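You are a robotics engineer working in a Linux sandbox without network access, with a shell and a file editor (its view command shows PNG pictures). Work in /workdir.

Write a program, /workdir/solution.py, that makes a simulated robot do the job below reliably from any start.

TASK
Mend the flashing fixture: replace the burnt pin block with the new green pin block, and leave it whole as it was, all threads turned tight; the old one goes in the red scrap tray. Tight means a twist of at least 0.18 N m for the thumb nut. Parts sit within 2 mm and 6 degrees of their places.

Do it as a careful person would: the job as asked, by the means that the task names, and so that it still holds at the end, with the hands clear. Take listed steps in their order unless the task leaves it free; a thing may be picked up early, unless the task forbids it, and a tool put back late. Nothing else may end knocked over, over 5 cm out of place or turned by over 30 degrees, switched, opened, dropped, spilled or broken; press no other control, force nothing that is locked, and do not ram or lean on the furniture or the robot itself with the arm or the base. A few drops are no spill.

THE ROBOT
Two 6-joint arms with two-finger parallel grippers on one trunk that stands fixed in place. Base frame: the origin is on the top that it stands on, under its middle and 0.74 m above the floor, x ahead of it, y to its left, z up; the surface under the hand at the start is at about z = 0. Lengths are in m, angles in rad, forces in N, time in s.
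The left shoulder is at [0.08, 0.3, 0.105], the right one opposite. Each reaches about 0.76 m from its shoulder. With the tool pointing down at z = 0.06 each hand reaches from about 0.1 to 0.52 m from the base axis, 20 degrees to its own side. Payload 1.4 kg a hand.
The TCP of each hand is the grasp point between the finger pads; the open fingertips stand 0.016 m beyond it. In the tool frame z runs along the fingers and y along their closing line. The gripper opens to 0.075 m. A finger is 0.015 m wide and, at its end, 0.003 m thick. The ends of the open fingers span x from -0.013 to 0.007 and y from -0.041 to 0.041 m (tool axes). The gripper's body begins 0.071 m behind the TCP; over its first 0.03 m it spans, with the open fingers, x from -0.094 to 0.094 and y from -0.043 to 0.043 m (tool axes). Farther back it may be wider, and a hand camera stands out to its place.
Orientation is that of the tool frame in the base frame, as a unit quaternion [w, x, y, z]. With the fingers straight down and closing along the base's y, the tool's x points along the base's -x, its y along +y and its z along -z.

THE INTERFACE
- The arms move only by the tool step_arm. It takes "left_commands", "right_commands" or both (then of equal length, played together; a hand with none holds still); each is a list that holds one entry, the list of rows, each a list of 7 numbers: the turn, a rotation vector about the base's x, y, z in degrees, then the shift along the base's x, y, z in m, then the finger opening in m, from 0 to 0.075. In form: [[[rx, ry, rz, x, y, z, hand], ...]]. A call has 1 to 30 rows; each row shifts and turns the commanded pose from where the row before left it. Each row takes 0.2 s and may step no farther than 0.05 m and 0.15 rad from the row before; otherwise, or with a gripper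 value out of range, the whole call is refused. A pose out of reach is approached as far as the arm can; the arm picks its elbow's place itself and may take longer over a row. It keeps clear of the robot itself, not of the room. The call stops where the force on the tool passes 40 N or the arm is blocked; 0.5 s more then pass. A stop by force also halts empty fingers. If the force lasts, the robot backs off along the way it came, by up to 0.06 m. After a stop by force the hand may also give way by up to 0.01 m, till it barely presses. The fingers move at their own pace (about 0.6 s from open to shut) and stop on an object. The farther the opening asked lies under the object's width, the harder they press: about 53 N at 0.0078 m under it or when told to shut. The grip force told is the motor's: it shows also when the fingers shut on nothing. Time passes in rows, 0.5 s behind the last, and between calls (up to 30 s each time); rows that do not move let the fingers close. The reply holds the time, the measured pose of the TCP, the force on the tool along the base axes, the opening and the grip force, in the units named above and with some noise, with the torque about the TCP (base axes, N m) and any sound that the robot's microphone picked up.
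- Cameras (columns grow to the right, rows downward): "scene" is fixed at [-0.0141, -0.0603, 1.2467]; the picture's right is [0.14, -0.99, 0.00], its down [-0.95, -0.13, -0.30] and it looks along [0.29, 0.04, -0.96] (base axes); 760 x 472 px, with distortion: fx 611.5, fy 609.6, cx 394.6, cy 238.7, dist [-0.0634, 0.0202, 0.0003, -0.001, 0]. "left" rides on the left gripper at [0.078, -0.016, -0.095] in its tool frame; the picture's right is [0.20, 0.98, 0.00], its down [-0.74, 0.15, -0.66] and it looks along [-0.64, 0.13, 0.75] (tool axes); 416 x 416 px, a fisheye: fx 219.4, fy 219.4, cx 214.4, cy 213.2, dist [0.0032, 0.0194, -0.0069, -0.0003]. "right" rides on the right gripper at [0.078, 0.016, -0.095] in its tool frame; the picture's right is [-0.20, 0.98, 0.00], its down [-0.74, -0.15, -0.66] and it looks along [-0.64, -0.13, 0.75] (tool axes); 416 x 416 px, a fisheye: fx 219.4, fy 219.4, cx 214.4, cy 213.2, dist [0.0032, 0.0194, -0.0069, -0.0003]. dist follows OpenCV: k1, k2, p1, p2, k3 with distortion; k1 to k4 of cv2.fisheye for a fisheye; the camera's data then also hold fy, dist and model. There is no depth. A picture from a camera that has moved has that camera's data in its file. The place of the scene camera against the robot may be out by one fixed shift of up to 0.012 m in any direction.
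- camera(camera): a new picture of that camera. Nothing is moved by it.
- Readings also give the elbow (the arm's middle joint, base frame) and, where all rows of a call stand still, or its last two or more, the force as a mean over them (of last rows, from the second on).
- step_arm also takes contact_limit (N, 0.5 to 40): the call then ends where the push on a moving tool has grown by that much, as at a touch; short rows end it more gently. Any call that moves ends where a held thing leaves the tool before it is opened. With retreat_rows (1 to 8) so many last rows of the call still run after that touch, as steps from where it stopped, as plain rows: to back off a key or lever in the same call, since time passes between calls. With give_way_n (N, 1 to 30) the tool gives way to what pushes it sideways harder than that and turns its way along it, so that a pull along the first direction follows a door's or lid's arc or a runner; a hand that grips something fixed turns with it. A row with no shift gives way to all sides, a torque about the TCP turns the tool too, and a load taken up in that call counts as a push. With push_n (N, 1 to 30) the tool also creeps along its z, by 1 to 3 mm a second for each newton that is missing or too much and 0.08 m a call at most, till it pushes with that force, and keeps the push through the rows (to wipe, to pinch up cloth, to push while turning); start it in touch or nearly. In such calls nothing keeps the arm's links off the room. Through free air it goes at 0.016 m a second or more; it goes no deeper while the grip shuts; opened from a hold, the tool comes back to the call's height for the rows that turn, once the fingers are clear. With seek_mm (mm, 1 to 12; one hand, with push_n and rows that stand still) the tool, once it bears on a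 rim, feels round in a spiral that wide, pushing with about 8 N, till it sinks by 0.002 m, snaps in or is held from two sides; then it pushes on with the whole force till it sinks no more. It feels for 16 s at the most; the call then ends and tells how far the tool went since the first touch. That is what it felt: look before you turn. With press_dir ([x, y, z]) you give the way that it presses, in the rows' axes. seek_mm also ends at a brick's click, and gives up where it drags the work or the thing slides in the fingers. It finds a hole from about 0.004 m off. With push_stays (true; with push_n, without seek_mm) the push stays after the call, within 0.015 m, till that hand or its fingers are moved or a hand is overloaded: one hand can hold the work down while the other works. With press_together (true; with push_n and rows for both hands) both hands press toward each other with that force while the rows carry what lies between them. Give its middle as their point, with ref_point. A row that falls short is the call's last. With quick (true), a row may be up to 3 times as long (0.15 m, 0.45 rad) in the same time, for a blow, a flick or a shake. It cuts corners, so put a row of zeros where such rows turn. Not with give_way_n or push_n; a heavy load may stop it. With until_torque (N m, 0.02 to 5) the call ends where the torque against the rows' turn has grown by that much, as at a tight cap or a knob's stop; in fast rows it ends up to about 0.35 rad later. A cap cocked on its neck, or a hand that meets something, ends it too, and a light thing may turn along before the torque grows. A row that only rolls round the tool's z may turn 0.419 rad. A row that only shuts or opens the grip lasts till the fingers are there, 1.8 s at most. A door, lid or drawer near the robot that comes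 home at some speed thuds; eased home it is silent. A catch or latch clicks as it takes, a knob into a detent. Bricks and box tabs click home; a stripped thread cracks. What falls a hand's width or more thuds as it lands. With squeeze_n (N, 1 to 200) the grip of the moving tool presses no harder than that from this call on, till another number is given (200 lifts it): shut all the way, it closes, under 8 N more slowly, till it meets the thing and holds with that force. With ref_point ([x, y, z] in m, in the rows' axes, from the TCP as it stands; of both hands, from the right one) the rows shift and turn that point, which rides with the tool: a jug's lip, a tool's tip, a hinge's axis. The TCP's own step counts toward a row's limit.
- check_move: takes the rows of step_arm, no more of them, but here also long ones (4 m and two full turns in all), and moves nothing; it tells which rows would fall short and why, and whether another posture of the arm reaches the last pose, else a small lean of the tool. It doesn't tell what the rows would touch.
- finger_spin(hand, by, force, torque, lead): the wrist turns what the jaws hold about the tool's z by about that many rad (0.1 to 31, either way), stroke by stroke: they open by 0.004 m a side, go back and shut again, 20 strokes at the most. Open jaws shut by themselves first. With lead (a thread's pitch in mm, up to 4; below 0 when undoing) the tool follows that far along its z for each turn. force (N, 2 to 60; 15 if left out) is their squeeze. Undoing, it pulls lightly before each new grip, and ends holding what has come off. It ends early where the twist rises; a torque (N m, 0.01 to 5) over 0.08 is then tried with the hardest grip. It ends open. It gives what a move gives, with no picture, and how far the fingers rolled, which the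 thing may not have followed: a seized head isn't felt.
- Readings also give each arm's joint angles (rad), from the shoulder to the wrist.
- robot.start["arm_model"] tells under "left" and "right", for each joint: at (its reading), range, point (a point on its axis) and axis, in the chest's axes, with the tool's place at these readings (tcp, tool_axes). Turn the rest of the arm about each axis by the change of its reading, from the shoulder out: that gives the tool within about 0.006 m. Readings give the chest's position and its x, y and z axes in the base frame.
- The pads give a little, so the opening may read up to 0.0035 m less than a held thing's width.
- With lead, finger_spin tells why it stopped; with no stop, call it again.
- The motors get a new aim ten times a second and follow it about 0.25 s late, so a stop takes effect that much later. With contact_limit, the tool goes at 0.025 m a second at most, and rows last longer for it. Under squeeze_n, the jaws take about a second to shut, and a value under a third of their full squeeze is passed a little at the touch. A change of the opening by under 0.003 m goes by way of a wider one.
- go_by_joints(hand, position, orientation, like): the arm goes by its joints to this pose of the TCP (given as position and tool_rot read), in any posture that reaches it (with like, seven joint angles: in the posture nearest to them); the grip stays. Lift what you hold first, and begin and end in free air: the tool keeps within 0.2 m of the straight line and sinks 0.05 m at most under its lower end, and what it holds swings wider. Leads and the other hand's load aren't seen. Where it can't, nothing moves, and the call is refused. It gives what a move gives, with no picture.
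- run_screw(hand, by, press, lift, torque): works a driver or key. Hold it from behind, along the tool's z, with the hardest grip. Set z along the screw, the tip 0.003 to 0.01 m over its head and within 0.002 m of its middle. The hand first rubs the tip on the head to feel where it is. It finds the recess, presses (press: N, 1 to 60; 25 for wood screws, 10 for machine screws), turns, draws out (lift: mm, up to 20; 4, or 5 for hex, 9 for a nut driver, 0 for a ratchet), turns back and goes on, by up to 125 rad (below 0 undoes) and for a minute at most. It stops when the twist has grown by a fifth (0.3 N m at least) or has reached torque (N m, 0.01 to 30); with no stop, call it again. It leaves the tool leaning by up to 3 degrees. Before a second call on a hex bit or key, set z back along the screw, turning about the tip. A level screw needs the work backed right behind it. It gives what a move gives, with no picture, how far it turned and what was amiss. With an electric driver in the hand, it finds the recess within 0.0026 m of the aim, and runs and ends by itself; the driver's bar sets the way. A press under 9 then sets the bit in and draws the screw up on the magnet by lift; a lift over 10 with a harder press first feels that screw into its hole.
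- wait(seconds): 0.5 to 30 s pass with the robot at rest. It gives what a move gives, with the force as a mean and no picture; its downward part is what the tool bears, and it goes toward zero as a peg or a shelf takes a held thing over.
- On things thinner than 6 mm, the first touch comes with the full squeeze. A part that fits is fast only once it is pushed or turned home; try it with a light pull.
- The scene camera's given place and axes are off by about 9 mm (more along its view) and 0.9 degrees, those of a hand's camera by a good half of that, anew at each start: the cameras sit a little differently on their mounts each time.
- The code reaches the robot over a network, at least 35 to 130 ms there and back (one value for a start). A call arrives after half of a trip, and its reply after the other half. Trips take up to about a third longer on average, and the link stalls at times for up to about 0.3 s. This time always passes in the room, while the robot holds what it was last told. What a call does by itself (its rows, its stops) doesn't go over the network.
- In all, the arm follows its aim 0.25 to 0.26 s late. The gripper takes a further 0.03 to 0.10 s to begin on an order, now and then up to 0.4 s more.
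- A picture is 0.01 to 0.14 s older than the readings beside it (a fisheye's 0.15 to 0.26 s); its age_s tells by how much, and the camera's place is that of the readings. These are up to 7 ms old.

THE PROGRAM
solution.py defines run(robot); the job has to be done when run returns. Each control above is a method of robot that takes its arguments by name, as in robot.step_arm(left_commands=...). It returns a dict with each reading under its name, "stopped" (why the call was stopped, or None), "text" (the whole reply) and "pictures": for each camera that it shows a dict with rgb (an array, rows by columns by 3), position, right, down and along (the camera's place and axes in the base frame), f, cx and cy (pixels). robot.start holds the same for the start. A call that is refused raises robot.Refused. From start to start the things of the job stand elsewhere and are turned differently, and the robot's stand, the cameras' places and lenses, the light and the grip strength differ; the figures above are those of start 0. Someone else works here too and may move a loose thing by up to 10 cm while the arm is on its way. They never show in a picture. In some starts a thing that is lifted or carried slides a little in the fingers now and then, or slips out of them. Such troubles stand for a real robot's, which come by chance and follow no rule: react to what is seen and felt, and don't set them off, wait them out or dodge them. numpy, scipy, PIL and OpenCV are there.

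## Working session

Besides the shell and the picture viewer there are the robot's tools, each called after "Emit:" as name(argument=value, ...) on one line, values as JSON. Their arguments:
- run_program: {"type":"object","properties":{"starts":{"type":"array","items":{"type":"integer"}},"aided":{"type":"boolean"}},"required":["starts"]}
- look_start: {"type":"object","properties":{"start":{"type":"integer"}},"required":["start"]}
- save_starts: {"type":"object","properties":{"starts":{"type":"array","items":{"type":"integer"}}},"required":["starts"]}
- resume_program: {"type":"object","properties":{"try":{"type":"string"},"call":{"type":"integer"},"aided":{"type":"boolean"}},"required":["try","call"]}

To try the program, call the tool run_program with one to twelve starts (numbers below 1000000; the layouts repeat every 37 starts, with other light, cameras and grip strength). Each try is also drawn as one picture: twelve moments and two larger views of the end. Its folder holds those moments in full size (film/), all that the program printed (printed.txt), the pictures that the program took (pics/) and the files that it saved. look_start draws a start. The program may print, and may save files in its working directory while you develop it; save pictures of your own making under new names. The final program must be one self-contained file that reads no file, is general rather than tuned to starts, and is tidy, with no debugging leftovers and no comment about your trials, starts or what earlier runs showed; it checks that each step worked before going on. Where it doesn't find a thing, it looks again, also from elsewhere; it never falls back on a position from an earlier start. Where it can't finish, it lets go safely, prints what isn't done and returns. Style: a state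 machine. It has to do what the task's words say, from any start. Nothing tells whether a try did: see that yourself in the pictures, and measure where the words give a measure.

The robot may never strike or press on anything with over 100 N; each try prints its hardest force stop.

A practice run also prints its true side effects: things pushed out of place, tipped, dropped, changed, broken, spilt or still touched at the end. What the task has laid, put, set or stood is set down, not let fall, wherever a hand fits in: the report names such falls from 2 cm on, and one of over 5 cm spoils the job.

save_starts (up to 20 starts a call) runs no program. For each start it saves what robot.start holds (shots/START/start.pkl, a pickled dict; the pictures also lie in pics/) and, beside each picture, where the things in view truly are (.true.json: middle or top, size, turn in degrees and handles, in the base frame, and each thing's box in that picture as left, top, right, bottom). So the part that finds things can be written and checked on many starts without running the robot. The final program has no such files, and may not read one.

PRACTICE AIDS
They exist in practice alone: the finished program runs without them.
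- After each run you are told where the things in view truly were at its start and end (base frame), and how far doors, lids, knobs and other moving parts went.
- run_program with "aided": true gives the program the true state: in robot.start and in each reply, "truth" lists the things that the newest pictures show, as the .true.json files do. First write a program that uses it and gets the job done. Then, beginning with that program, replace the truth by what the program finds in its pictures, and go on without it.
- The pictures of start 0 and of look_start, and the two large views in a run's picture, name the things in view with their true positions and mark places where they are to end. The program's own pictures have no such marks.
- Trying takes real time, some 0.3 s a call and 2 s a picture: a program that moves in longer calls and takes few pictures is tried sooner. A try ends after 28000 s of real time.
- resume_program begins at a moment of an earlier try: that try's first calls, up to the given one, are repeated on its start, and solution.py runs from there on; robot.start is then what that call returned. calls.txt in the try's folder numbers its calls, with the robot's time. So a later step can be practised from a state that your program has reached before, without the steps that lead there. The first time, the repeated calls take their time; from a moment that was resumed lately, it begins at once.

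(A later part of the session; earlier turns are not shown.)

```bash
cd /workdir; ls; ls dev dev/src; wc -l dev/src/*; cat dev/src/a_geometry.py dev/src/b_shapes.py
```

```text
crop.py
dev
mont.py
pics
pp.sh
runs
shots
solution.py
start0
v
dev:
__pycache__
core.py
ex1.py
ex2.py
fing.pkl
harness.py
kin.pkl
lib.py
m1.py
m2.py
m3.py
old
p12.pkl
r1.py
rob.py
src
t1.py
vis.py

dev/src:
a_geometry.py
b_shapes.py
c_pictures.py
d_arm.py
e_bench.py
   96 dev/src/a_geometry.py
  140 dev/src/b_shapes.py
  294 dev/src/c_pictures.py
  307 dev/src/d_arm.py
  168 dev/src/e_bench.py
 1005 total
import cv2
import numpy as np
from scipy.ndimage import gaussian_filter1d
from scipy.spatial.transform import Rotation

# ---------------------------------------------------------------- geometry

DOWN = np.diag([-1.0, 1.0, -1.0])  # tool pointing down, closing along y
UP = np.array([0.0, 0.0, 1.0])
DEG = np.pi / 180


class Trouble(Exception):
    """A step did not come out as it should."""


def rot(vector):
    return Rotation.from_rotvec(vector).as_matrix()


def rotvec(matrix):
    return Rotation.from_matrix(matrix).as_rotvec()


def rot_z(angle):
    return rot(UP * angle)


def pose(position=(0, 0, 0), turn=None):
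    result = np.eye(4)
    result[:3, 3] = position
    if turn is not None:
        result[:3, :3] = turn
    return result


def flat_pose(x, y, z=0.0, yaw=0.0):
    return pose((x, y, z), rot_z(yaw))


def inv(frame):
    return pose(-frame[:3, :3].T @ frame[:3, 3], frame[:3, :3].T)


def apply(frame, points):
    return np.asarray(points) @ frame[:3, :3].T + frame[:3, 3]


def moved(frame, step):
    """The frame shifted by step[:3] and turned about its own origin by step[3:]."""
    return pose(frame[:3, 3] + step[:3], rot(step[3:]) @ frame[:3, :3])


def raised(frame, height):
    return pose(UP * height) @ frame


def gap(goal, frame):
    """The step that takes frame to goal."""
    return np.r_[goal[:3, 3] - frame[:3, 3], rotvec(goal[:3, :3] @ frame[:3, :3].T)]


def yaw_of(frame):
    return np.arctan2(frame[1, 0] - frame[0, 1], frame[0, 0] + frame[1, 1])


def tilt_of(frame):
    return np.arccos(np.clip(frame[2, 2], -1, 1))


def levelled(frame, z):
    return flat_pose(frame[0, 3], frame[1, 3], z, yaw_of(frame))


def wrap(angle, period=2 * np.pi):
    return (angle + period / 2) % period - period / 2


def norm(vectors):
    return np.linalg.norm(vectors, axis=-1)


def unit(vectors):
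    return vectors / (norm(vectors)[..., None] + 1e-12)


def squared_up(matrix):
    u, _, vt = np.linalg.svd(matrix)
    return u @ vt


def spread(*sigmas):
    """Covariance of a step, from three shifts in mm and three turns in degrees."""
    return np.diag((np.array(sigmas) * np.repeat([1e-3, DEG], 3)) ** 2)


# ---------------------------------------------------------------- shapes

class Box:
    """An upright box in a part's frame. Its edges are looked for only if it has a hue."""

    def __init__(self, hue, half, z0, z1, at=(0, 0), bevel=0.0):
        self.hue, self.bevel = hue, bevel
        self.lo = np.array([at[0] - half[0], at[1] - half[1], z0])
        self.hi = np.array([at[0] + half[0], at[1] + half[1], z1])
        axes, rows = np.eye(3), []
        for k in range(3):
            i, j = (k + 1) % 3, (k + 2) % 3
            count = max(2, round((self.hi[k] - self.lo[k]) / 0.002))
            for si, sj in ((-1, -1), (-1, 1), (1, -1), (1, 1)):
                corner = np.where(axes[i] * si + axes[j] * sj > 0, self.hi, self.lo)
                for t in np.arange(1, count) / count:
                    point = corner + axes[k] * t * (self.hi[k] - self.lo[k])
                    rows.append((point, axes[k], axes[i] * si, axes[j] * sj))
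        self.samples = [np.array(column) for column in zip(*rows)]

    def edges(self, eye):
        return facing_edges(eye, *self.samples, self.bevel)

    def hides(self, eye, points, grow):
        way = points - eye
        way[np.abs(way) < 1e-9] = 1e-9
        a, b = (self.lo - grow - eye) / way, (self.hi + grow - eye) / way
        enter, leave = np.minimum(a, b).max(1), np.maximum(a, b).min(1)
        return (enter < leave) & (enter < 1) & (leave > 0)

    def distance(self, points):
        return norm(np.maximum(np.maximum(self.lo - points, points - self.hi), 0))


class Cylinder:
    """An upright cylinder in a part's frame."""

    def __init__(self, hue, radius, z0, z1, at=(0, 0)):
        self.hue, self.radius, self.z0, self.z1 = hue, radius, z0, z1
        self.at = np.array([at[0], at[1], 0.0])
        out = circle(max(12, int(2 * np.pi * radius / 0.0015)))
        ring, ups = self.at + out * radius, np.tile(UP, (len(out), 1))
        out = np.vstack([out, out])
        self.samples = [np.vstack([ring + UP * z1, ring + UP * z0]), np.cross(UP, out), out,
                        np.vstack([ups, -ups])]

    def edges(self, eye):
        found = [facing_edges(eye, *self.samples, 0.0)]
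        side = (eye - self.at)[:2]
        heights = np.arange(self.z0 + 0.001, self.z1 - 0.0005, 0.002)
        if norm(side) > 2 * self.radius:
            for sign in (-1, 1):
                angle = np.arctan2(side[1], side[0]) + sign * np.arccos(self.radius / norm(side))
                out = np.tile([np.cos(angle), np.sin(angle), 0], (len(heights), 1))
                found.append((self.at + out * self.radius + np.outer(heights, UP),
                              np.tile(UP, (len(heights), 1)), out, np.ones(len(heights), bool)))
        return [np.concatenate(column) for column in zip(*found)]

    def hides(self, eye, points, grow):
        way, eye = points - eye, eye - self.at
        way[np.abs(way) < 1e-9] = 1e-9
        a, b = (self.z0 - grow - eye[2]) / way[:, 2], (self.z1 + grow - eye[2]) / way[:, 2]
        enter, leave = np.maximum(np.minimum(a, b), 0), np.minimum(np.maximum(a, b), 1)
        nearest = np.clip(-(way[:, :2] @ eye[:2]) / (way[:, :2] ** 2).sum(1), enter, leave)
        return (enter < leave) & (norm(eye[:2] + nearest[:, None] * way[:, :2]) < self.radius + grow)

    def distance(self, points):
        return np.hypot(np.maximum(norm((points - self.at)[:, :2]) - self.radius, 0),
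                        np.maximum(np.maximum(self.z0 - points[:, 2], points[:, 2] - self.z1), 0))


def circle(count):
    angles = np.linspace(0, 2 * np.pi, count, endpoint=False)
    return np.column_stack([np.cos(angles), np.sin(angles), np.zeros(count)])


def facing_edges(eye, points, along, face_a, face_b, bevel):
    """Edge points that face the eye: place, direction, outward normal, whether on the outline."""
    view = unit(eye - points)
    a, b = (view * face_a).sum(1), (view * face_b).sum(1)
    out = unit(np.cross(along, view))
    out *= np.sign((out * (face_a + face_b)).sum(1))[:, None]
    rim = (a > 0) != (b > 0)
    keep = rim | ((a > 0.15) & (b > 0.15))
    points = points + bevel * (np.where(rim[:, None], out, unit(face_a + face_b)) - face_a - face_b)
    return points[keep], along[keep], out[keep], rim[keep]


# Each shape is a list of solids around its own foot; the fixture's long side runs along y.
STUD_Y, STUD_TOP = 0.056, 0.071
BASE = [Box("blue", (0.045, 0.08), 0, 0.018, bevel=0.0015), Box(None, (0.012, 0.102), 0, 0.004),
        *(Cylinder(None, radius, 0.018, top, (0, y))
          for y in (-STUD_Y, STUD_Y) for radius, top in ((0.008, 0.034), (0.003, STUD_TOP)))]
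PLATE = [Box("tan", (0.025, 0.072), 0, 0.006)]
BRIDGE = [Box("red", (0.011, 0.07), 0.0093, 0.019, bevel=0.0005),
          *(Box(None, (0.01, 0.003), 0, 0.008, (0, y)) for y in (-0.066, 0.066))]
NUT = [Cylinder("brass", 0.0128, 0.004, 0.014)]
BOARD = [Cylinder("white", 0.0175, 0.0015, 0.0028), Box("tape", (0.0075, 0.0033), 0.003, 0.008, (0.001, 0.0105)),
         Box(None, (0.0075, 0.0102), 0.003, 0.008, (0.001, -0.003)), Cylinder(None, 0.0045, 0.003, 0.007, (-0.0105, 0))]
NEW_BLOCK = [Box("green", (0.021, 0.021), 0, 0.015)]
OLD_BLOCK = [Box("brown", (0.021, 0.021), 0, 0.015)]
TRAY = [Box("red", (0.055, 0.055), 0, 0.028, bevel=0.003)]

# A finger in the tool frame: z, x of its far edge, its thickness. The near edge is straight.
FINGER = np.array([[0.016, -0.0057, 0.0026], [0.0, -0.0202, 0.0055], [-0.012, -0.0312, 0.0077],
                   [-0.025, -0.0429, 0.0132], [-0.05, -0.0655, 0.0237], [-0.06, -0.074, 0.026]])
FINGER_NEAR = 0.0057
FINGER_TIP = 0.016
FINGER_REACH = 0.017  # from the TCP to where the fingertips touch


def finger_edges(z, opening, side):
    """Points at heights z on a finger's outer, near and far edge."""
    far, thick = (np.interp(-z, -FINGER[:, 0], FINGER[:, k]) for k in (1, 2))
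    slope = np.clip(0.002 - z, 0, None) * 0.062
    near = np.full(len(z), FINGER_NEAR)
    return [np.column_stack([x, side * (opening / 2 + y), z])
            for x, y in ((near, thick), (near, slope), (far, slope))]


def hand_points(opening):
    """Points in the tool frame on the fingers, the gripper's body and its camera."""
    heights = np.arange(FINGER_REACH, -0.06, -0.004)
    points = []
    for side in (-1, 1):
        outer, near, far = finger_edges(heights, opening, side)
        points += [outer, near, far, (outer + far) / 2, (near + far) / 2]
        points.append([[-0.094, side * 0.05, -0.071], [0.01, side * 0.05, -0.071], [0.1, side * 0.03, -0.075]])
    return np.vstack(points)


def shape_points(shape):
    return np.vstack([solid.samples[0][::2] for solid in shape])


def clearance(points, parts):
    """The least distance between the points and the parts, given as (shape, frame)."""
    return min(solid.distance(apply(inv(frame), points)).min() for shape, frame in parts for solid in shape)
```

```bash
cd /workdir; cat dev/src/c_pictures.py
```

```text
# ---------------------------------------------------------------- pictures

# Hue angle, its tolerance and the least saturation, in white-balanced log colour.
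HUES = {"blue": (140, 45, 0.12), "tan": (-75, 35, 0.2), "brass": (-70, 35, 0.2),
        "tape": (-78, 30, 0.4), "brown": (-60, 40, 0.15), "red": (-5, 35, 0.35), "green": (-150, 35, 0.3)}
CELL = 0.002
BENCH_CELLS = np.stack(np.meshgrid(np.arange(0.06, 0.56, CELL), np.arange(-0.44, 0.44, CELL), [0.0],
                                   indexing="ij"), -1)[:, :, 0]


class Picture:
    """One picture with its lens, balanced on the grey of the bench mat."""

    def __init__(self, shot):
        self.rgb = np.asarray(shot["rgb"])
        self.size = np.array(self.rgb.shape[1::-1])
        self.focal = np.array([shot["f"], shot.get("fy", shot["f"])])
        self.centre = np.array([shot["cx"], shot["cy"]])
        self.dist = np.array(shot.get("dist", np.zeros(5)), float)
        self.fisheye = shot.get("model") == "fisheye"
        self.told = pose(shot["position"],
                         squared_up(np.column_stack([shot["right"], shot["down"], shot["along"]])))
        self.camera = self.told
        self.pixels = np.stack(np.meshgrid(*map(np.arange, self.size)), -1)
        self.clear = ((self.pixels > 1) & (self.pixels < self.size - 2)).all(-1)
        if self.fisheye:
            self.clear &= norm(self.pixels - self.centre) < 1.04 * self.focal[0]
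        self.image = self.rgb.astype(np.float32) / self.mat_colour().astype(np.float32)
        logs = np.log(cv2.GaussianBlur(self.image, (0, 0), 0.7) + 0.06)
        self.chroma = logs[..., [0, 2]] - logs[..., 1:2]
        self.maps = {}

    def mat_colour(self):
        pixels = self.pixels[::4, ::4][self.clear[::4, ::4]]
        spots = self.on_plane(pixels, 0.0)
        colours = cv2.blur(self.rgb, (3, 3))[pixels[:, 1], pixels[:, 0]] + 1.0
        keep = ((spots[:, 0] > 0) & (spots[:, 0] < 0.43) & (np.abs(spots[:, 1]) < 0.45)
                & (colours.min(1) > 45) & (colours.max(1) < 245))
        colours = colours[keep] if keep.sum() > 50 else colours
        chroma = np.log(colours[:, [0, 2]] / colours[:, 1:2])
        mode = np.median(chroma, 0)
        for width in (0.2, 0.1, 0.05):
            weights = np.exp(-0.5 * (norm(chroma - mode) / width) ** 2) + 1e-9
            mode = np.average(chroma, 0, weights)
        return np.average(colours[:, 1], 0, weights) * np.exp([mode[0], 0, mode[1]])

    def project(self, points):
        """Pixels of points given in the camera's frame."""
        x, y, z, k = points[..., 0], points[..., 1], points[..., 2], self.dist
        if self.fisheye:
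            radius = np.hypot(x, y) + 1e-12
            angle = np.minimum(np.arctan2(radius, z), 1.5)
            q = angle * angle
            gain = angle * (1 + q * (k[0] + q * (k[1] + q * (k[2] + q * k[3])))) / radius
            return np.stack([x * gain, y * gain], -1) * self.focal + self.centre
        x, y = x / z, y / z
        q = x * x + y * y
        gain = 1 + q * (k[0] + q * (k[1] + q * k[4]))
        return np.stack([x * gain + 2 * k[2] * x * y + k[3] * (q + 2 * x * x),
                         y * gain + 2 * k[3] * x * y + k[2] * (q + 2 * y * y)], -1) * self.focal + self.centre

    def where(self, points):
        """Pixels of points given on the bench."""
        return self.project(apply(inv(self.camera), points))

    def on_plane(self, pixels, z):
        """Where the rays through these pixels meet the level plane at height z."""
        aim = goal = (pixels - self.centre) / self.focal
        for _ in range(6):
            angle = norm(aim)[..., None]
            rays = np.concatenate([unit(aim) * np.sin(angle), np.cos(angle)] if self.fisheye
                                  else [aim, np.ones_like(angle)], -1)
            aim = aim + goal - (self.project(rays) - self.centre) / self.focal
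        rays = rays @ self.camera[:3, :3].T
        return self.camera[:3, 3] + rays * (z - self.camera[2, 3]) / np.minimum(rays[..., 2:], -1e-3)

    def mask_hand(self, mount, opening):
        """Leave out the pixels that the hand covers."""
        covered = np.zeros(self.clear.shape, np.uint8)
        for side in (-1, 1):
            pixels = self.project(apply(inv(mount), finger_edges(FINGER[:, 0], opening, side)))
            for k in range(len(FINGER) - 1):
                corners = np.round(pixels[:, k:k + 2].reshape(-1, 2)).astype(np.int32)
                cv2.fillConvexPoly(covered, cv2.convexHull(corners), 1)
        body = [[FINGER_NEAR, y, -0.058] for y in np.linspace(-0.2, 0.2, 21)]
        line = self.project(apply(inv(mount), body))
        line = np.vstack([line, [[2000, 2000], [-2000, 2000]]])
        cv2.fillPoly(covered, [np.round(line).astype(np.int32)], 1)
        self.clear &= cv2.dilate(covered, np.ones((3, 3))) == 0

    def hue(self, name):
        """How surely each pixel has this colour, from 0 to 1."""
        if name not in self.maps:
            if name == "white":
                least = self.image.min(2)
                sure = (np.clip((least / (cv2.GaussianBlur(least, (0, 0), 15) + 0.02) - 1.05) / 0.25, 0, 1)
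                        * np.clip(2 - norm(self.chroma) / 0.15, 0, 1))
            else:
                middle, tolerance, least = HUES[name]
                off = np.abs(wrap(np.arctan2(self.chroma[..., 1], self.chroma[..., 0]) / DEG - middle, 360))
                sure = np.clip((tolerance - off) / 15 + 0.5, 0, 1) * np.clip(norm(self.chroma) / least - 0.5, 0, 1)
            if name == "brass":
                sure = np.maximum(sure, np.clip((self.rgb[..., :2].min(-1) - 225.0) / 20, 0, 1))
            self.maps[name] = sure.astype(np.float32)
        return self.maps[name]

    def sees(self, pixels):
        index = np.clip(np.round(pixels), 0, self.size - 1).astype(int)
        return self.clear[index[..., 1], index[..., 0]]


def sample(image, pixels):
    pixels = np.clip(pixels, -1, 5000).astype(np.float32)
    return cv2.remap(image, pixels[..., 0], pixels[..., 1], cv2.INTER_LINEAR, borderMode=cv2.BORDER_REPLICATE)


def hidden(eye, points, parts, skip=None):
    """Which points lie behind one of the parts, given as (shape, frame)."""
    result = np.zeros(len(points), bool)
    for shape, frame in parts:
        back = inv(frame)
        for solid in shape:
            if solid is not skip:
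                result |= solid.hides(apply(back, eye), apply(back, points), 0.0008)
    return result


def outline(eye, parts, others=()):
    """Edge points of the parts that can be seen from eye, with their colours."""
    found = []
    for index, (shape, frame) in enumerate(parts):
        rest = list(parts[:index]) + list(parts[index + 1:]) + list(others)
        for solid in shape:
            if solid.hue:
                points, along, out, rim = solid.edges(apply(inv(frame), eye))
                points = apply(frame, points)
                ahead = points + unit(eye - points) * 0.003
                keep = ~(hidden(eye, ahead, rest) | hidden(eye, ahead, [(shape, frame)], solid))
                found.append((points[keep], along[keep] @ frame[:3, :3].T, out[keep] @ frame[:3, :3].T,
                              rim[keep], np.full(keep.sum(), solid.hue)))
    return [np.concatenate(column) for column in zip(*found)]


def across(picture, frame, points, along, out):
    """Pixels of edge points, and their outward normals in the picture."""
    pixels = picture.project(apply(frame, points))
    tangent = picture.project(apply(frame, points + along * 1e-4)) - pixels
    normals = unit(tangent[:, ::-1] * [-1, 1])
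    outward = picture.project(apply(frame, points + out * 1e-4)) - pixels
    return pixels, normals * np.where((normals * outward).sum(1) < 0, -1, 1)[:, None]


def best_peaks(offsets, slope, merit, reach):
    """The best peak of each profile of slopes, to a fraction of a pixel, and its score."""
    middle = slope[:, 6:-6]
    score = merit * (middle >= slope[:, 5:-7]) * (middle > slope[:, 7:-5]) * (middle > 0.02)
    score = score * np.minimum(middle / 0.15, 1) * np.exp(-0.5 * (offsets[6:-6] / reach) ** 2)
    rows, best = np.arange(len(score)), score.argmax(1)
    a, b, c = (slope[rows, best + k] for k in (5, 6, 7))
    fraction = np.clip(0.25 * (a - c) / np.minimum(a - 2 * b + c, -1e-9), -0.5, 0.5)
    return offsets[best + 6] + fraction, score[rows, best]


def find_edges(picture, pixels, normals, rim, hues, reach):
    """How far along its normal each edge really lies, and how well it shows."""
    offsets = np.arange(-reach - 3, reach + 3.01, 0.5)
    lines = pixels[:, None] + offsets[:, None] * normals[:, None]
    change = gaussian_filter1d(sample(picture.image, lines), 1.2, axis=1, order=1) * 2
    light = change.mean(2)
    slope = np.sqrt(light ** 2 + 3 * ((change - light[..., None]) ** 2).mean(2))
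    own = np.zeros(slope.shape)
    for hue in set(hues):
        own[hues == hue] = sample(picture.hue(hue), lines[hues == hue])
    inside, outside = (own[:, 2:-10] + own[:, 3:-9]) / 2, (own[:, 10:-2] + own[:, 9:-3]) / 2
    merit = (0.1 + inside) * np.where(rim[:, None], 1.15 - outside, 0.5 * (0.15 + outside))
    return best_peaks(offsets, slope, merit * picture.sees(lines[:, 2:-10]) * picture.sees(lines[:, 10:-2]), reach)


def adjust(picture, place, step, prior, points, normals, goal, score, reach):
    """Robust least squares on the step that brings the points onto their edges."""
    def errors(x):
        return (picture.project(apply(place(x), points)) * normals).sum(1) - goal

    error = errors(step)
    slopes = np.column_stack([(errors(step + 1e-5 * axis) - error) / 1e-5 for axis in np.eye(6)])
    stiffness = np.linalg.inv(prior)
    for width in reach * np.array([1, 0.6, 0.4, 0.3, 0.25, 0.25]):
        weights = np.minimum(3 * score, 1) / (1 + (error / width) ** 2) ** 2 / (0.5 * reach ** 2)
        information = slopes.T @ (slopes * weights[:, None]) + stiffness
        step = step - np.linalg.solve(information, slopes.T @ (weights * error) + stiffness @ step)
        error = errors(step)
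    return step, np.linalg.inv(information), (np.abs(error) < 1) & (score > 0.05)


class Fit:
    """The step, within the prior, that lays the parts' edges on those of the picture.

    place(step) is the parts' frame in the camera's. quality is the share of the outline in
    view that was met, count the number of its points.
    """

    def __init__(self, picture, place, prior, parts, others=(), step=None, reaches=(6, 4, 3, 2, 2)):
        self.step = np.zeros(6) if step is None else step
        self.covariance, self.quality, self.count = prior, 0.0, 0
        for reach in reaches:
            frame = place(self.step)
            points, along, out, rim, hues = outline(inv(frame)[:3, 3], parts, others)
            pixels, normals = across(picture, frame, points, along, out)
            keep = (picture.sees(pixels + 2 * normals) & picture.sees(pixels - 2 * normals) & (rim | (reach <= 3)))
            points, pixels, normals, rim, hues = (x[keep] for x in (points, pixels, normals, rim, hues))
            if rim.sum() < 10:
                self.quality, self.count = 0.0, 0
                return
            shift, score = find_edges(picture, pixels, normals, rim, hues, reach)
            self.step, self.covariance, met = adjust(picture, place, self.step, prior, points, normals,
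                                                     (pixels * normals).sum(1) + shift, score, reach)
            self.quality, self.count = met[rim].mean(), int(rim.sum())
        self.pixels, self.met = picture.project(apply(place(self.step), points)), met


def search(picture, frame, parts, reach, yaws, others=(), grain=0.002):
    """The place near frame, on its level, where the parts' colours fit best: score and frame."""
    ticks = np.arange(-reach, reach + 1e-6, grain)
    shifts = np.array([[x, y, 0] for x in ticks for y in ticks])
    eye, best = picture.camera[:3, 3], (-1.0, frame)
    for yaw in yaws:
        turned = moved(frame, np.r_[0, 0, 0, UP * yaw])
        points, _, out, rim, hues = outline(eye, [(shape, turned @ at) for shape, at in parts], others)
        total, count = np.zeros(len(shifts)), np.zeros(len(shifts))
        for hue in set(hues[rim]):
            pick = np.flatnonzero(rim & (hues == hue))[::max(1, rim.sum() // 60)]
            inner, outer = (picture.where(points[pick] + side * 1.2 * grain * out[pick] + shifts[:, None])
                            for side in (-1, 1))
            seen = picture.sees(inner) & picture.sees(outer)
            total += (seen * (sample(picture.hue(hue), inner) - sample(picture.hue(hue), outer))).sum(1)
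            count += (0.25 + 0.75 * seen).sum(1)
        scores = total / np.maximum(count, 1)
        if scores.max() > best[0]:
            best = (scores.max(), pose(shifts[scores.argmax()]) @ turned)
    return best


def blobs(picture, hue, z, least, most, others=()):
    """Middles of the patches of this colour over the bench whose area (m²) lies in the range."""
    cells = BENCH_CELLS + UP * z
    pixels = picture.where(cells)
    patch = (sample(picture.hue(hue), pixels) > 0.5) & picture.sees(pixels)
    patch[patch] = ~hidden(picture.camera[:3, 3], cells[patch], others)
    patch = cv2.morphologyEx(patch.astype(np.uint8), cv2.MORPH_OPEN, np.ones((2, 2)))
    _, _, stats, middles = cv2.connectedComponentsWithStats(patch)
    return [cells[0, 0] + CELL * np.array([middles[k, 1], middles[k, 0], 0])
            for k in np.argsort(-stats[:, 4]) if k and least < stats[k, 4] * CELL ** 2 < most]


def bare_cells(picture, others):
    """Which cells of the bench the picture shows, and which of them are bare mat."""
    eye, pixels = picture.camera[:3, 3], picture.where(BENCH_CELLS)
    seen = picture.sees(pixels) & (norm(BENCH_CELLS - eye) < 1.8 * eye[2])
    seen[seen] = ~hidden(eye, BENCH_CELLS[seen], others)
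    light = sample(cv2.GaussianBlur(picture.image.mean(2), (0, 0), 0.7), pixels)
    around = cv2.medianBlur(np.clip(light * 100, 0, 255).astype(np.uint8), 21) / 100
    return seen, ((norm(sample(picture.chroma, pixels)) < 0.16) & (light > 0.3)
                  & (light < 1.35 * around) & (light > 0.6 * around))


def fit_mount(picture, mount, opening):
    """The camera's true place in the tool frame, from the fingers' outline; None if unclear."""
    def place(x):
        return inv(mount) @ moved(np.eye(4), x)

    heights = np.arange(0.015, -0.04, -0.002)
    points, along, out = [], [], []
    for side in (-1, 1):
        edges, beyond = finger_edges(heights, opening, side), finger_edges(heights + 1e-4, opening, side)
        for k, sign in ((0, 1), (2, -1)):
            points += list(edges[k])
            along += list(unit(beyond[k] - edges[k]))
            out += [[0, side * sign, 0]] * len(heights)
        points += [[FINGER_NEAR, side * (opening / 2 + 0.0012), FINGER_TIP]] * 4
        along += [[0, 1, 0]] * 4
        out += [[0, 0, 1]] * 4
    points, along, out = np.array(points), np.array(along), np.array(out)
    grey, step = picture.image.mean(2), np.zeros(6)
    for reach in (30, 20, 12, 8, 5, 3, 2, 2):
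        pixels, normals = across(picture, place(step), points, along, out)
        offsets = np.arange(-reach - 3, reach + 3.01, 0.5)
        lines = sample(grey, pixels[:, None] + offsets[:, None] * normals[:, None])
        slope = gaussian_filter1d(lines, 1.2, axis=1, order=1) * 2
        shift, score = best_peaks(offsets, slope, np.clip((0.8 - lines[:, 1:-11]) / 0.3, 0, 1), reach)
        step, _, met = adjust(picture, place, step, spread(6, 6, 6, 0.3, 0.3, 0.3), points, normals,
                              (pixels * normals).sum(1) + shift, score, reach)
    return inv(place(step)) if met.mean() > 0.7 else None
```

```bash
cd /workdir; cat dev/src/d_arm.py
```

```text
# ---------------------------------------------------------------- arms

class Chain:
    """Kinematics of one arm, in the base frame."""

    def __init__(self, start, hand):
        model = start["arm_model"][hand]
        chest = pose(start["chest position"], squared_up(np.array(start["chest axes"]).T))
        used = norm(np.array(model["axis"])) > 0.5
        self.zero, self.limits = np.array(model["at"])[used], np.array(model["range"])[used]
        self.points = apply(chest, np.array(model["point"])[used])
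        self.axes = unit(np.array(model["axis"])[used] @ chest[:3, :3].T)
        self.tool = chest @ pose(model["tcp"], squared_up(np.array(model["tool_axes"]).T))

    def forward(self, joints):
        """The tool's frame and its Jacobian."""
        frame, axes, points = np.eye(4), [], []
        for point, axis, turn in zip(self.points, self.axes, rot(self.axes * (joints - self.zero)[:, None])):
            axes.append(frame[:3, :3] @ axis)
            points.append(apply(frame, point))
            frame = frame @ pose(point - turn @ point, turn)
        frame = frame @ self.tool
        return frame, np.vstack([np.cross(axes, frame[:3, 3] - np.array(points)).T, np.array(axes).T])

    def bearing(self, position):
        way = position[:2] - self.points[0, :2]
        return np.arctan2(way[1], way[0])

    def heading(self, tool):
        """The tool's turn about the vertical, counted so that the wrist never has to pass its stop."""
        bearing = self.bearing(tool[:3, 3])
        return bearing + wrap(yaw_of(tool[:3, :3] @ DOWN) - bearing)

    def between(self, start, goal, pace, turn):
        """Tool frames from start to goal, at most pace and turn apart."""
        ends = []
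        for frame in (start, goal):
            yaw = self.heading(frame)
            ends.append(np.r_[frame[:3, 3], yaw, rotvec(frame[:3, :3] @ DOWN @ rot_z(-yaw))])
        way = ends[1] - ends[0]
        count = int(np.ceil(max(norm(way[:3]) / pace, (abs(way[3]) + norm(way[4:])) / turn, 1)))
        return [pose(x[:3], rot(x[4:]) @ rot_z(x[3]) @ DOWN) for x in np.linspace(*ends, count + 1)]

    def solve(self, tool):
        """Joint angles for this tool frame, and whether they reach it."""
        joints, bearing = self.zero.copy(), self.bearing(tool[:3, 3])
        joints[0] = bearing * self.axes[0, 2]
        joints[5] = (self.heading(tool) - bearing) * self.axes[5, 2]
        for _ in range(25):
            frame, jacobian = self.forward(joints)
            error = gap(tool, frame)
            if np.abs(error).max() < 1e-4:
                return joints, True
            step = np.linalg.solve(jacobian.T @ jacobian + 1e-5 * np.eye(6), jacobian.T @ error)
            joints = joints + step * min(1, 0.4 / np.abs(step).max())
        return joints, False

    def slack(self, tool):
        """How far the joints stay from their stops; below zero if out of reach."""
        joints, reached = self.solve(tool)
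        return min((joints - self.limits[:, 0]).min(), (self.limits[:, 1] - joints).min()) if reached else -1.0


def tool_at(position, yaw, lean=0.0):
    """A tool frame that points down, turned by yaw and leaning away from its camera by lean."""
    return pose(position, rot_z(yaw) @ rot([0, -lean, 0]) @ DOWN)


class Link:
    """The robot and its newest readings."""

    def __init__(self, robot):
        self.robot, self.reply = robot, robot.start

    def call(self, name, **arguments):
        try:
            self.reply = getattr(self.robot, name)(**arguments)
        except self.robot.Refused as refusal:
            raise Trouble(f"{name} was refused: {refusal}")
        return self.reply

    def shot(self, camera):
        return self.robot.camera(camera=camera)["pictures"][camera]


class Arm:
    """One arm. It learns from its pictures how far the true tool lies from the readings."""

    # The error is that of six joint offsets, a fixed shift, and a part that changes as it moves.
    WANDER = spread(1.8, 1.8, 1.8, 0.5, 0.5, 0.5)
    PLAY = spread(0.6, 0.6, 0.6, 0.2, 0.2, 0.2)

    def __init__(self, link, hand):
        start = link.robot.start
        self.link, self.hand = link, hand
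        self.side = 1 if hand == "left" else -1
        self.chain = Chain(start, hand)
        self.home = self.aim = self.last_look = self.reading()
        self.opening = 0.075
        self.load = self.hold = self.first_hold = None  # the part in the fingers, and its frame in the tool's
        self.mount = inv(self.reading()) @ Picture(start["pictures"][hand]).told
        self.state = np.zeros(15)
        self.doubt = np.diag(np.r_[np.array([1, 0.7, 0.7, 2.5, 2.5, 2.5]) * DEG, 0.02, 0.02, 0.003, np.zeros(6)] ** 2)
        self.doubt[9:, 9:] = self.WANDER

    def read(self, name):
        return np.array(self.link.reply[f"{self.hand}_{name}"], float)

    def reading(self):
        return pose(self.read("position"), Rotation.from_quat(np.roll(self.read("tool_rot"), -1)).as_matrix())

    def error_map(self, reading):
        jacobian = self.chain.forward(self.chain.solve(reading)[0])[1]
        return np.hstack([jacobian, np.eye(6)[:, :3], np.eye(6)])

    def kept(self, reading):
        """How much of the error seen in the last picture still holds at this reading."""
        step = gap(reading, self.last_look)
        return np.exp(-norm(step[:3]) / 0.25 - norm(step[3:]) / 2.0)

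    def error(self, reading):
        return self.error_map(reading) @ (self.state * np.repeat([1, self.kept(reading)], [9, 6]))

    def tool(self):
        """The best guess of where the tool truly is."""
        reading = self.reading()
        return moved(reading, self.error(reading))

    def reading_for(self, tool):
        reading = tool
        for _ in range(2):
            reading = moved(tool, -self.error(reading))
        return reading

    def slack(self, tool):
        return self.chain.slack(self.reading_for(tool))

    def reachable(self, tool, margin=3 * DEG):
        """The tool frame, leaning outward as little as is needed to reach it; None if out of reach."""
        bearing = self.chain.bearing(tool[:3, 3])
        for lean in np.arange(0, 41, 2.5) * DEG:
            leaning = moved(tool, np.array([0, 0, 0, np.sin(bearing), -np.cos(bearing), 0]) * lean)
            if self.slack(leaning) > margin:
                return leaning
        return None

    # Looking

    def find_mount(self):
        """Measure where the camera sits, from the fingers in its picture; tells whether it could."""
        mount = fit_mount(Picture(self.link.shot(self.hand)), self.mount, float(self.read("opening")))
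        if mount is not None:
            self.mount = mount
        return mount is not None

    def look(self):
        """A picture from the hand, with the camera's place as well as it is known."""
        reading, keep = self.reading(), self.kept(self.reading())
        fade = np.repeat([1, keep], [9, 6])
        self.state, self.doubt = self.state * fade, self.doubt * np.outer(fade, fade)
        self.doubt[9:, 9:] += (1 - keep ** 2) * self.WANDER + self.PLAY
        self.last_look = reading
        picture = Picture(self.link.shot(self.hand))
        picture.mask_hand(self.mount, float(self.read("opening")))
        picture.camera = self.tool() @ self.mount
        return picture

    def tool_doubt(self):
        errors = self.error_map(self.reading())
        return errors @ self.doubt @ errors.T

    def take_bearings(self, picture, parts, others=(), least=0.55):
        """Correct the tool's place by parts whose places are known."""
        tool, prior = self.tool(), self.tool_doubt()

        def place(step):
            return inv(moved(tool, step) @ self.mount)

        fit = Fit(picture, place, prior, parts, others)
        if fit.quality < 0.75:
            reach = np.clip(3.5 * np.sqrt(prior[0, 0] + prior[1, 1]), 0.008, 0.05)
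            middle = parts[0][1]
            _, seen = search(picture, middle, [(shape, inv(middle) @ at) for shape, at in parts], reach,
                             np.array([-3, 0, 3]) * DEG, others)
            again = Fit(picture, place, prior, parts, others, gap(middle @ inv(seen) @ tool, tool),
                        reaches=(8, 6, 4, 3, 2, 2))
            fit = max(fit, again, key=lambda f: f.quality)
        fit.good = fit.quality >= least and fit.count >= 30
        if fit.good:
            gain = self.doubt @ self.error_map(self.reading()).T @ np.linalg.inv(prior)
            self.state = self.state + gain @ fit.step
            self.doubt = self.doubt - gain @ (prior - fit.covariance) @ gain.T
            picture.camera = self.tool() @ self.mount
        return fit

    def find_hold(self, picture):
        """Measure how the load sits in the fingers; tells whether it could."""
        def place(step):
            return inv(self.mount) @ moved(self.first_hold, step)

        prior, parts = spread(2, 0.4, 2, 0.5, 2.5, 0.5), [(self.load.shape, np.eye(4))]
        last = gap(self.hold, self.first_hold)
        fit = Fit(picture, place, prior, parts, step=last, reaches=(4, 3, 2, 2))
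        if fit.quality < 0.8:
            slides = [np.array([x, 0, z, 0, pivot * DEG, 0]) for x in (-0.004, 0, 0.004)
                      for z in (0, 0.004) for pivot in (-8, 0, 8)]
            other = max((Fit(picture, place, 4 * prior, parts, step=last + slide) for slide in slides),
                        key=lambda f: f.quality)
            if other.quality > fit.quality + 0.1:
                fit = other
        if fit.quality >= 0.6:
            self.hold = moved(self.first_hold, fit.step)
        return fit.quality >= 0.6

    def carried(self):
        """The load as a list of (shape, frame)."""
        return [(self.load.shape, self.tool() @ self.hold)] if self.load else []

    # Moving

    def call(self, name, **arguments):
        reply = self.link.call(name, **arguments)
        if self.load and self.read("opening") < self.load.width - 0.006:
            self.load.frame, self.load, self.aim = self.tool() @ self.hold, None, self.reading()
            raise Trouble("it slipped out of the fingers")
        return reply

    def play(self, steps, **options):
        """Run rows, given as steps; returns why they ended early, or None."""
        for first in range(0, len(steps), 30):
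            rows = [[*map(float, step[3:] / DEG), *map(float, step[:3]), float(self.opening)]
                    for step in steps[first:first + 30]]
            reply = self.call("step_arm", **{f"{self.hand}_commands": [rows]}, **options)
            if reply["stopped"] or "out of reach" in reply["text"]:
                self.aim = self.reading()
                return reply["stopped"] or "out of reach"
            for step in steps[first:first + 30]:
                self.aim = moved(self.aim, step)
        return None

    def steps(self, readings, pace):
        frames = [frame for a, b in zip([self.aim] + readings, readings)
                  for frame in self.chain.between(a, b, pace, min(0.13, 8 * pace))[1:]]
        return [gap(after, before) for before, after in zip([self.aim] + frames, frames)]

    def try_move(self, *tools, pace=0.025, **options):
        """Go through these true tool frames; returns why it ended early, or None."""
        return self.play(self.steps([self.reading_for(tool) for tool in tools], pace) + [np.zeros(6)], **options)

    def move(self, *tools, **options):
        why = self.try_move(*tools, **options)
        if why:
            raise Trouble(f"the {self.hand} arm did not get through: {why}")

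    def settle(self, tool, within=0.0006):
        """Work the tool onto this frame against the joints' friction."""
        goal = self.reading_for(tool)
        for _ in range(5):
            error = gap(goal, self.reading())
            if norm(error[:3]) < within and norm(error[3:5]) < DEG and abs(error[5]) < 0.4 * DEG:
                break
            self.play(self.steps([moved(self.aim, 0.7 * error)], 0.01))
        self.aim = goal

    def lower(self, tool, expected):
        """Go down towards this frame till the tool bears on something; tells whether it does.

        Friction can pass for a touch, so one above the expected height must take a harder push.
        """
        limit = 4
        for _ in range(12):
            before = self.tool()[2, 3]
            why = self.try_move(tool, pace=0.002, contact_limit=limit)
            if why == "out of reach":
                raise Trouble(f"the {self.hand} arm cannot reach down there")
            if not why:
                return False
            if before - self.tool()[2, 3] < 0.0007:
                if before < expected or limit > 12:
                    break
                limit += 3
        return True

    def seek(self, width):
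        """Feel round for a hole, pressing down lightly."""
        self.play([np.zeros(6)] * 10, push_n=6, seek_mm=width, press_dir=[0, 0, -1])
        self.aim = self.reading()

    def spin(self, angle, **options):
        """Turn a nut stroke by stroke, clockwise from above; the reply."""
        reply = self.call("finger_spin", hand=self.hand, by=angle, force=25, lead=float(np.sign(angle)), **options)
        self.aim, self.opening = self.reading(), min(float(self.read("opening")), 0.075)
        return reply

    def open(self, opening):
        self.load, self.opening = None, min(opening, 0.075)
        self.play([np.zeros(6)] * 3)

    def take(self, part, hold):
        """Shut the fingers on the part."""
        self.opening = 0.0
        self.play([np.zeros(6)] * 6, squeeze_n=part.squeeze)
        if not -0.004 < self.read("opening") - part.width < 0.002:
            raise Trouble(f"the fingers shut to {self.read('opening'):.4f} m")
        self.load, self.hold, self.first_hold = part, hold, hold
```

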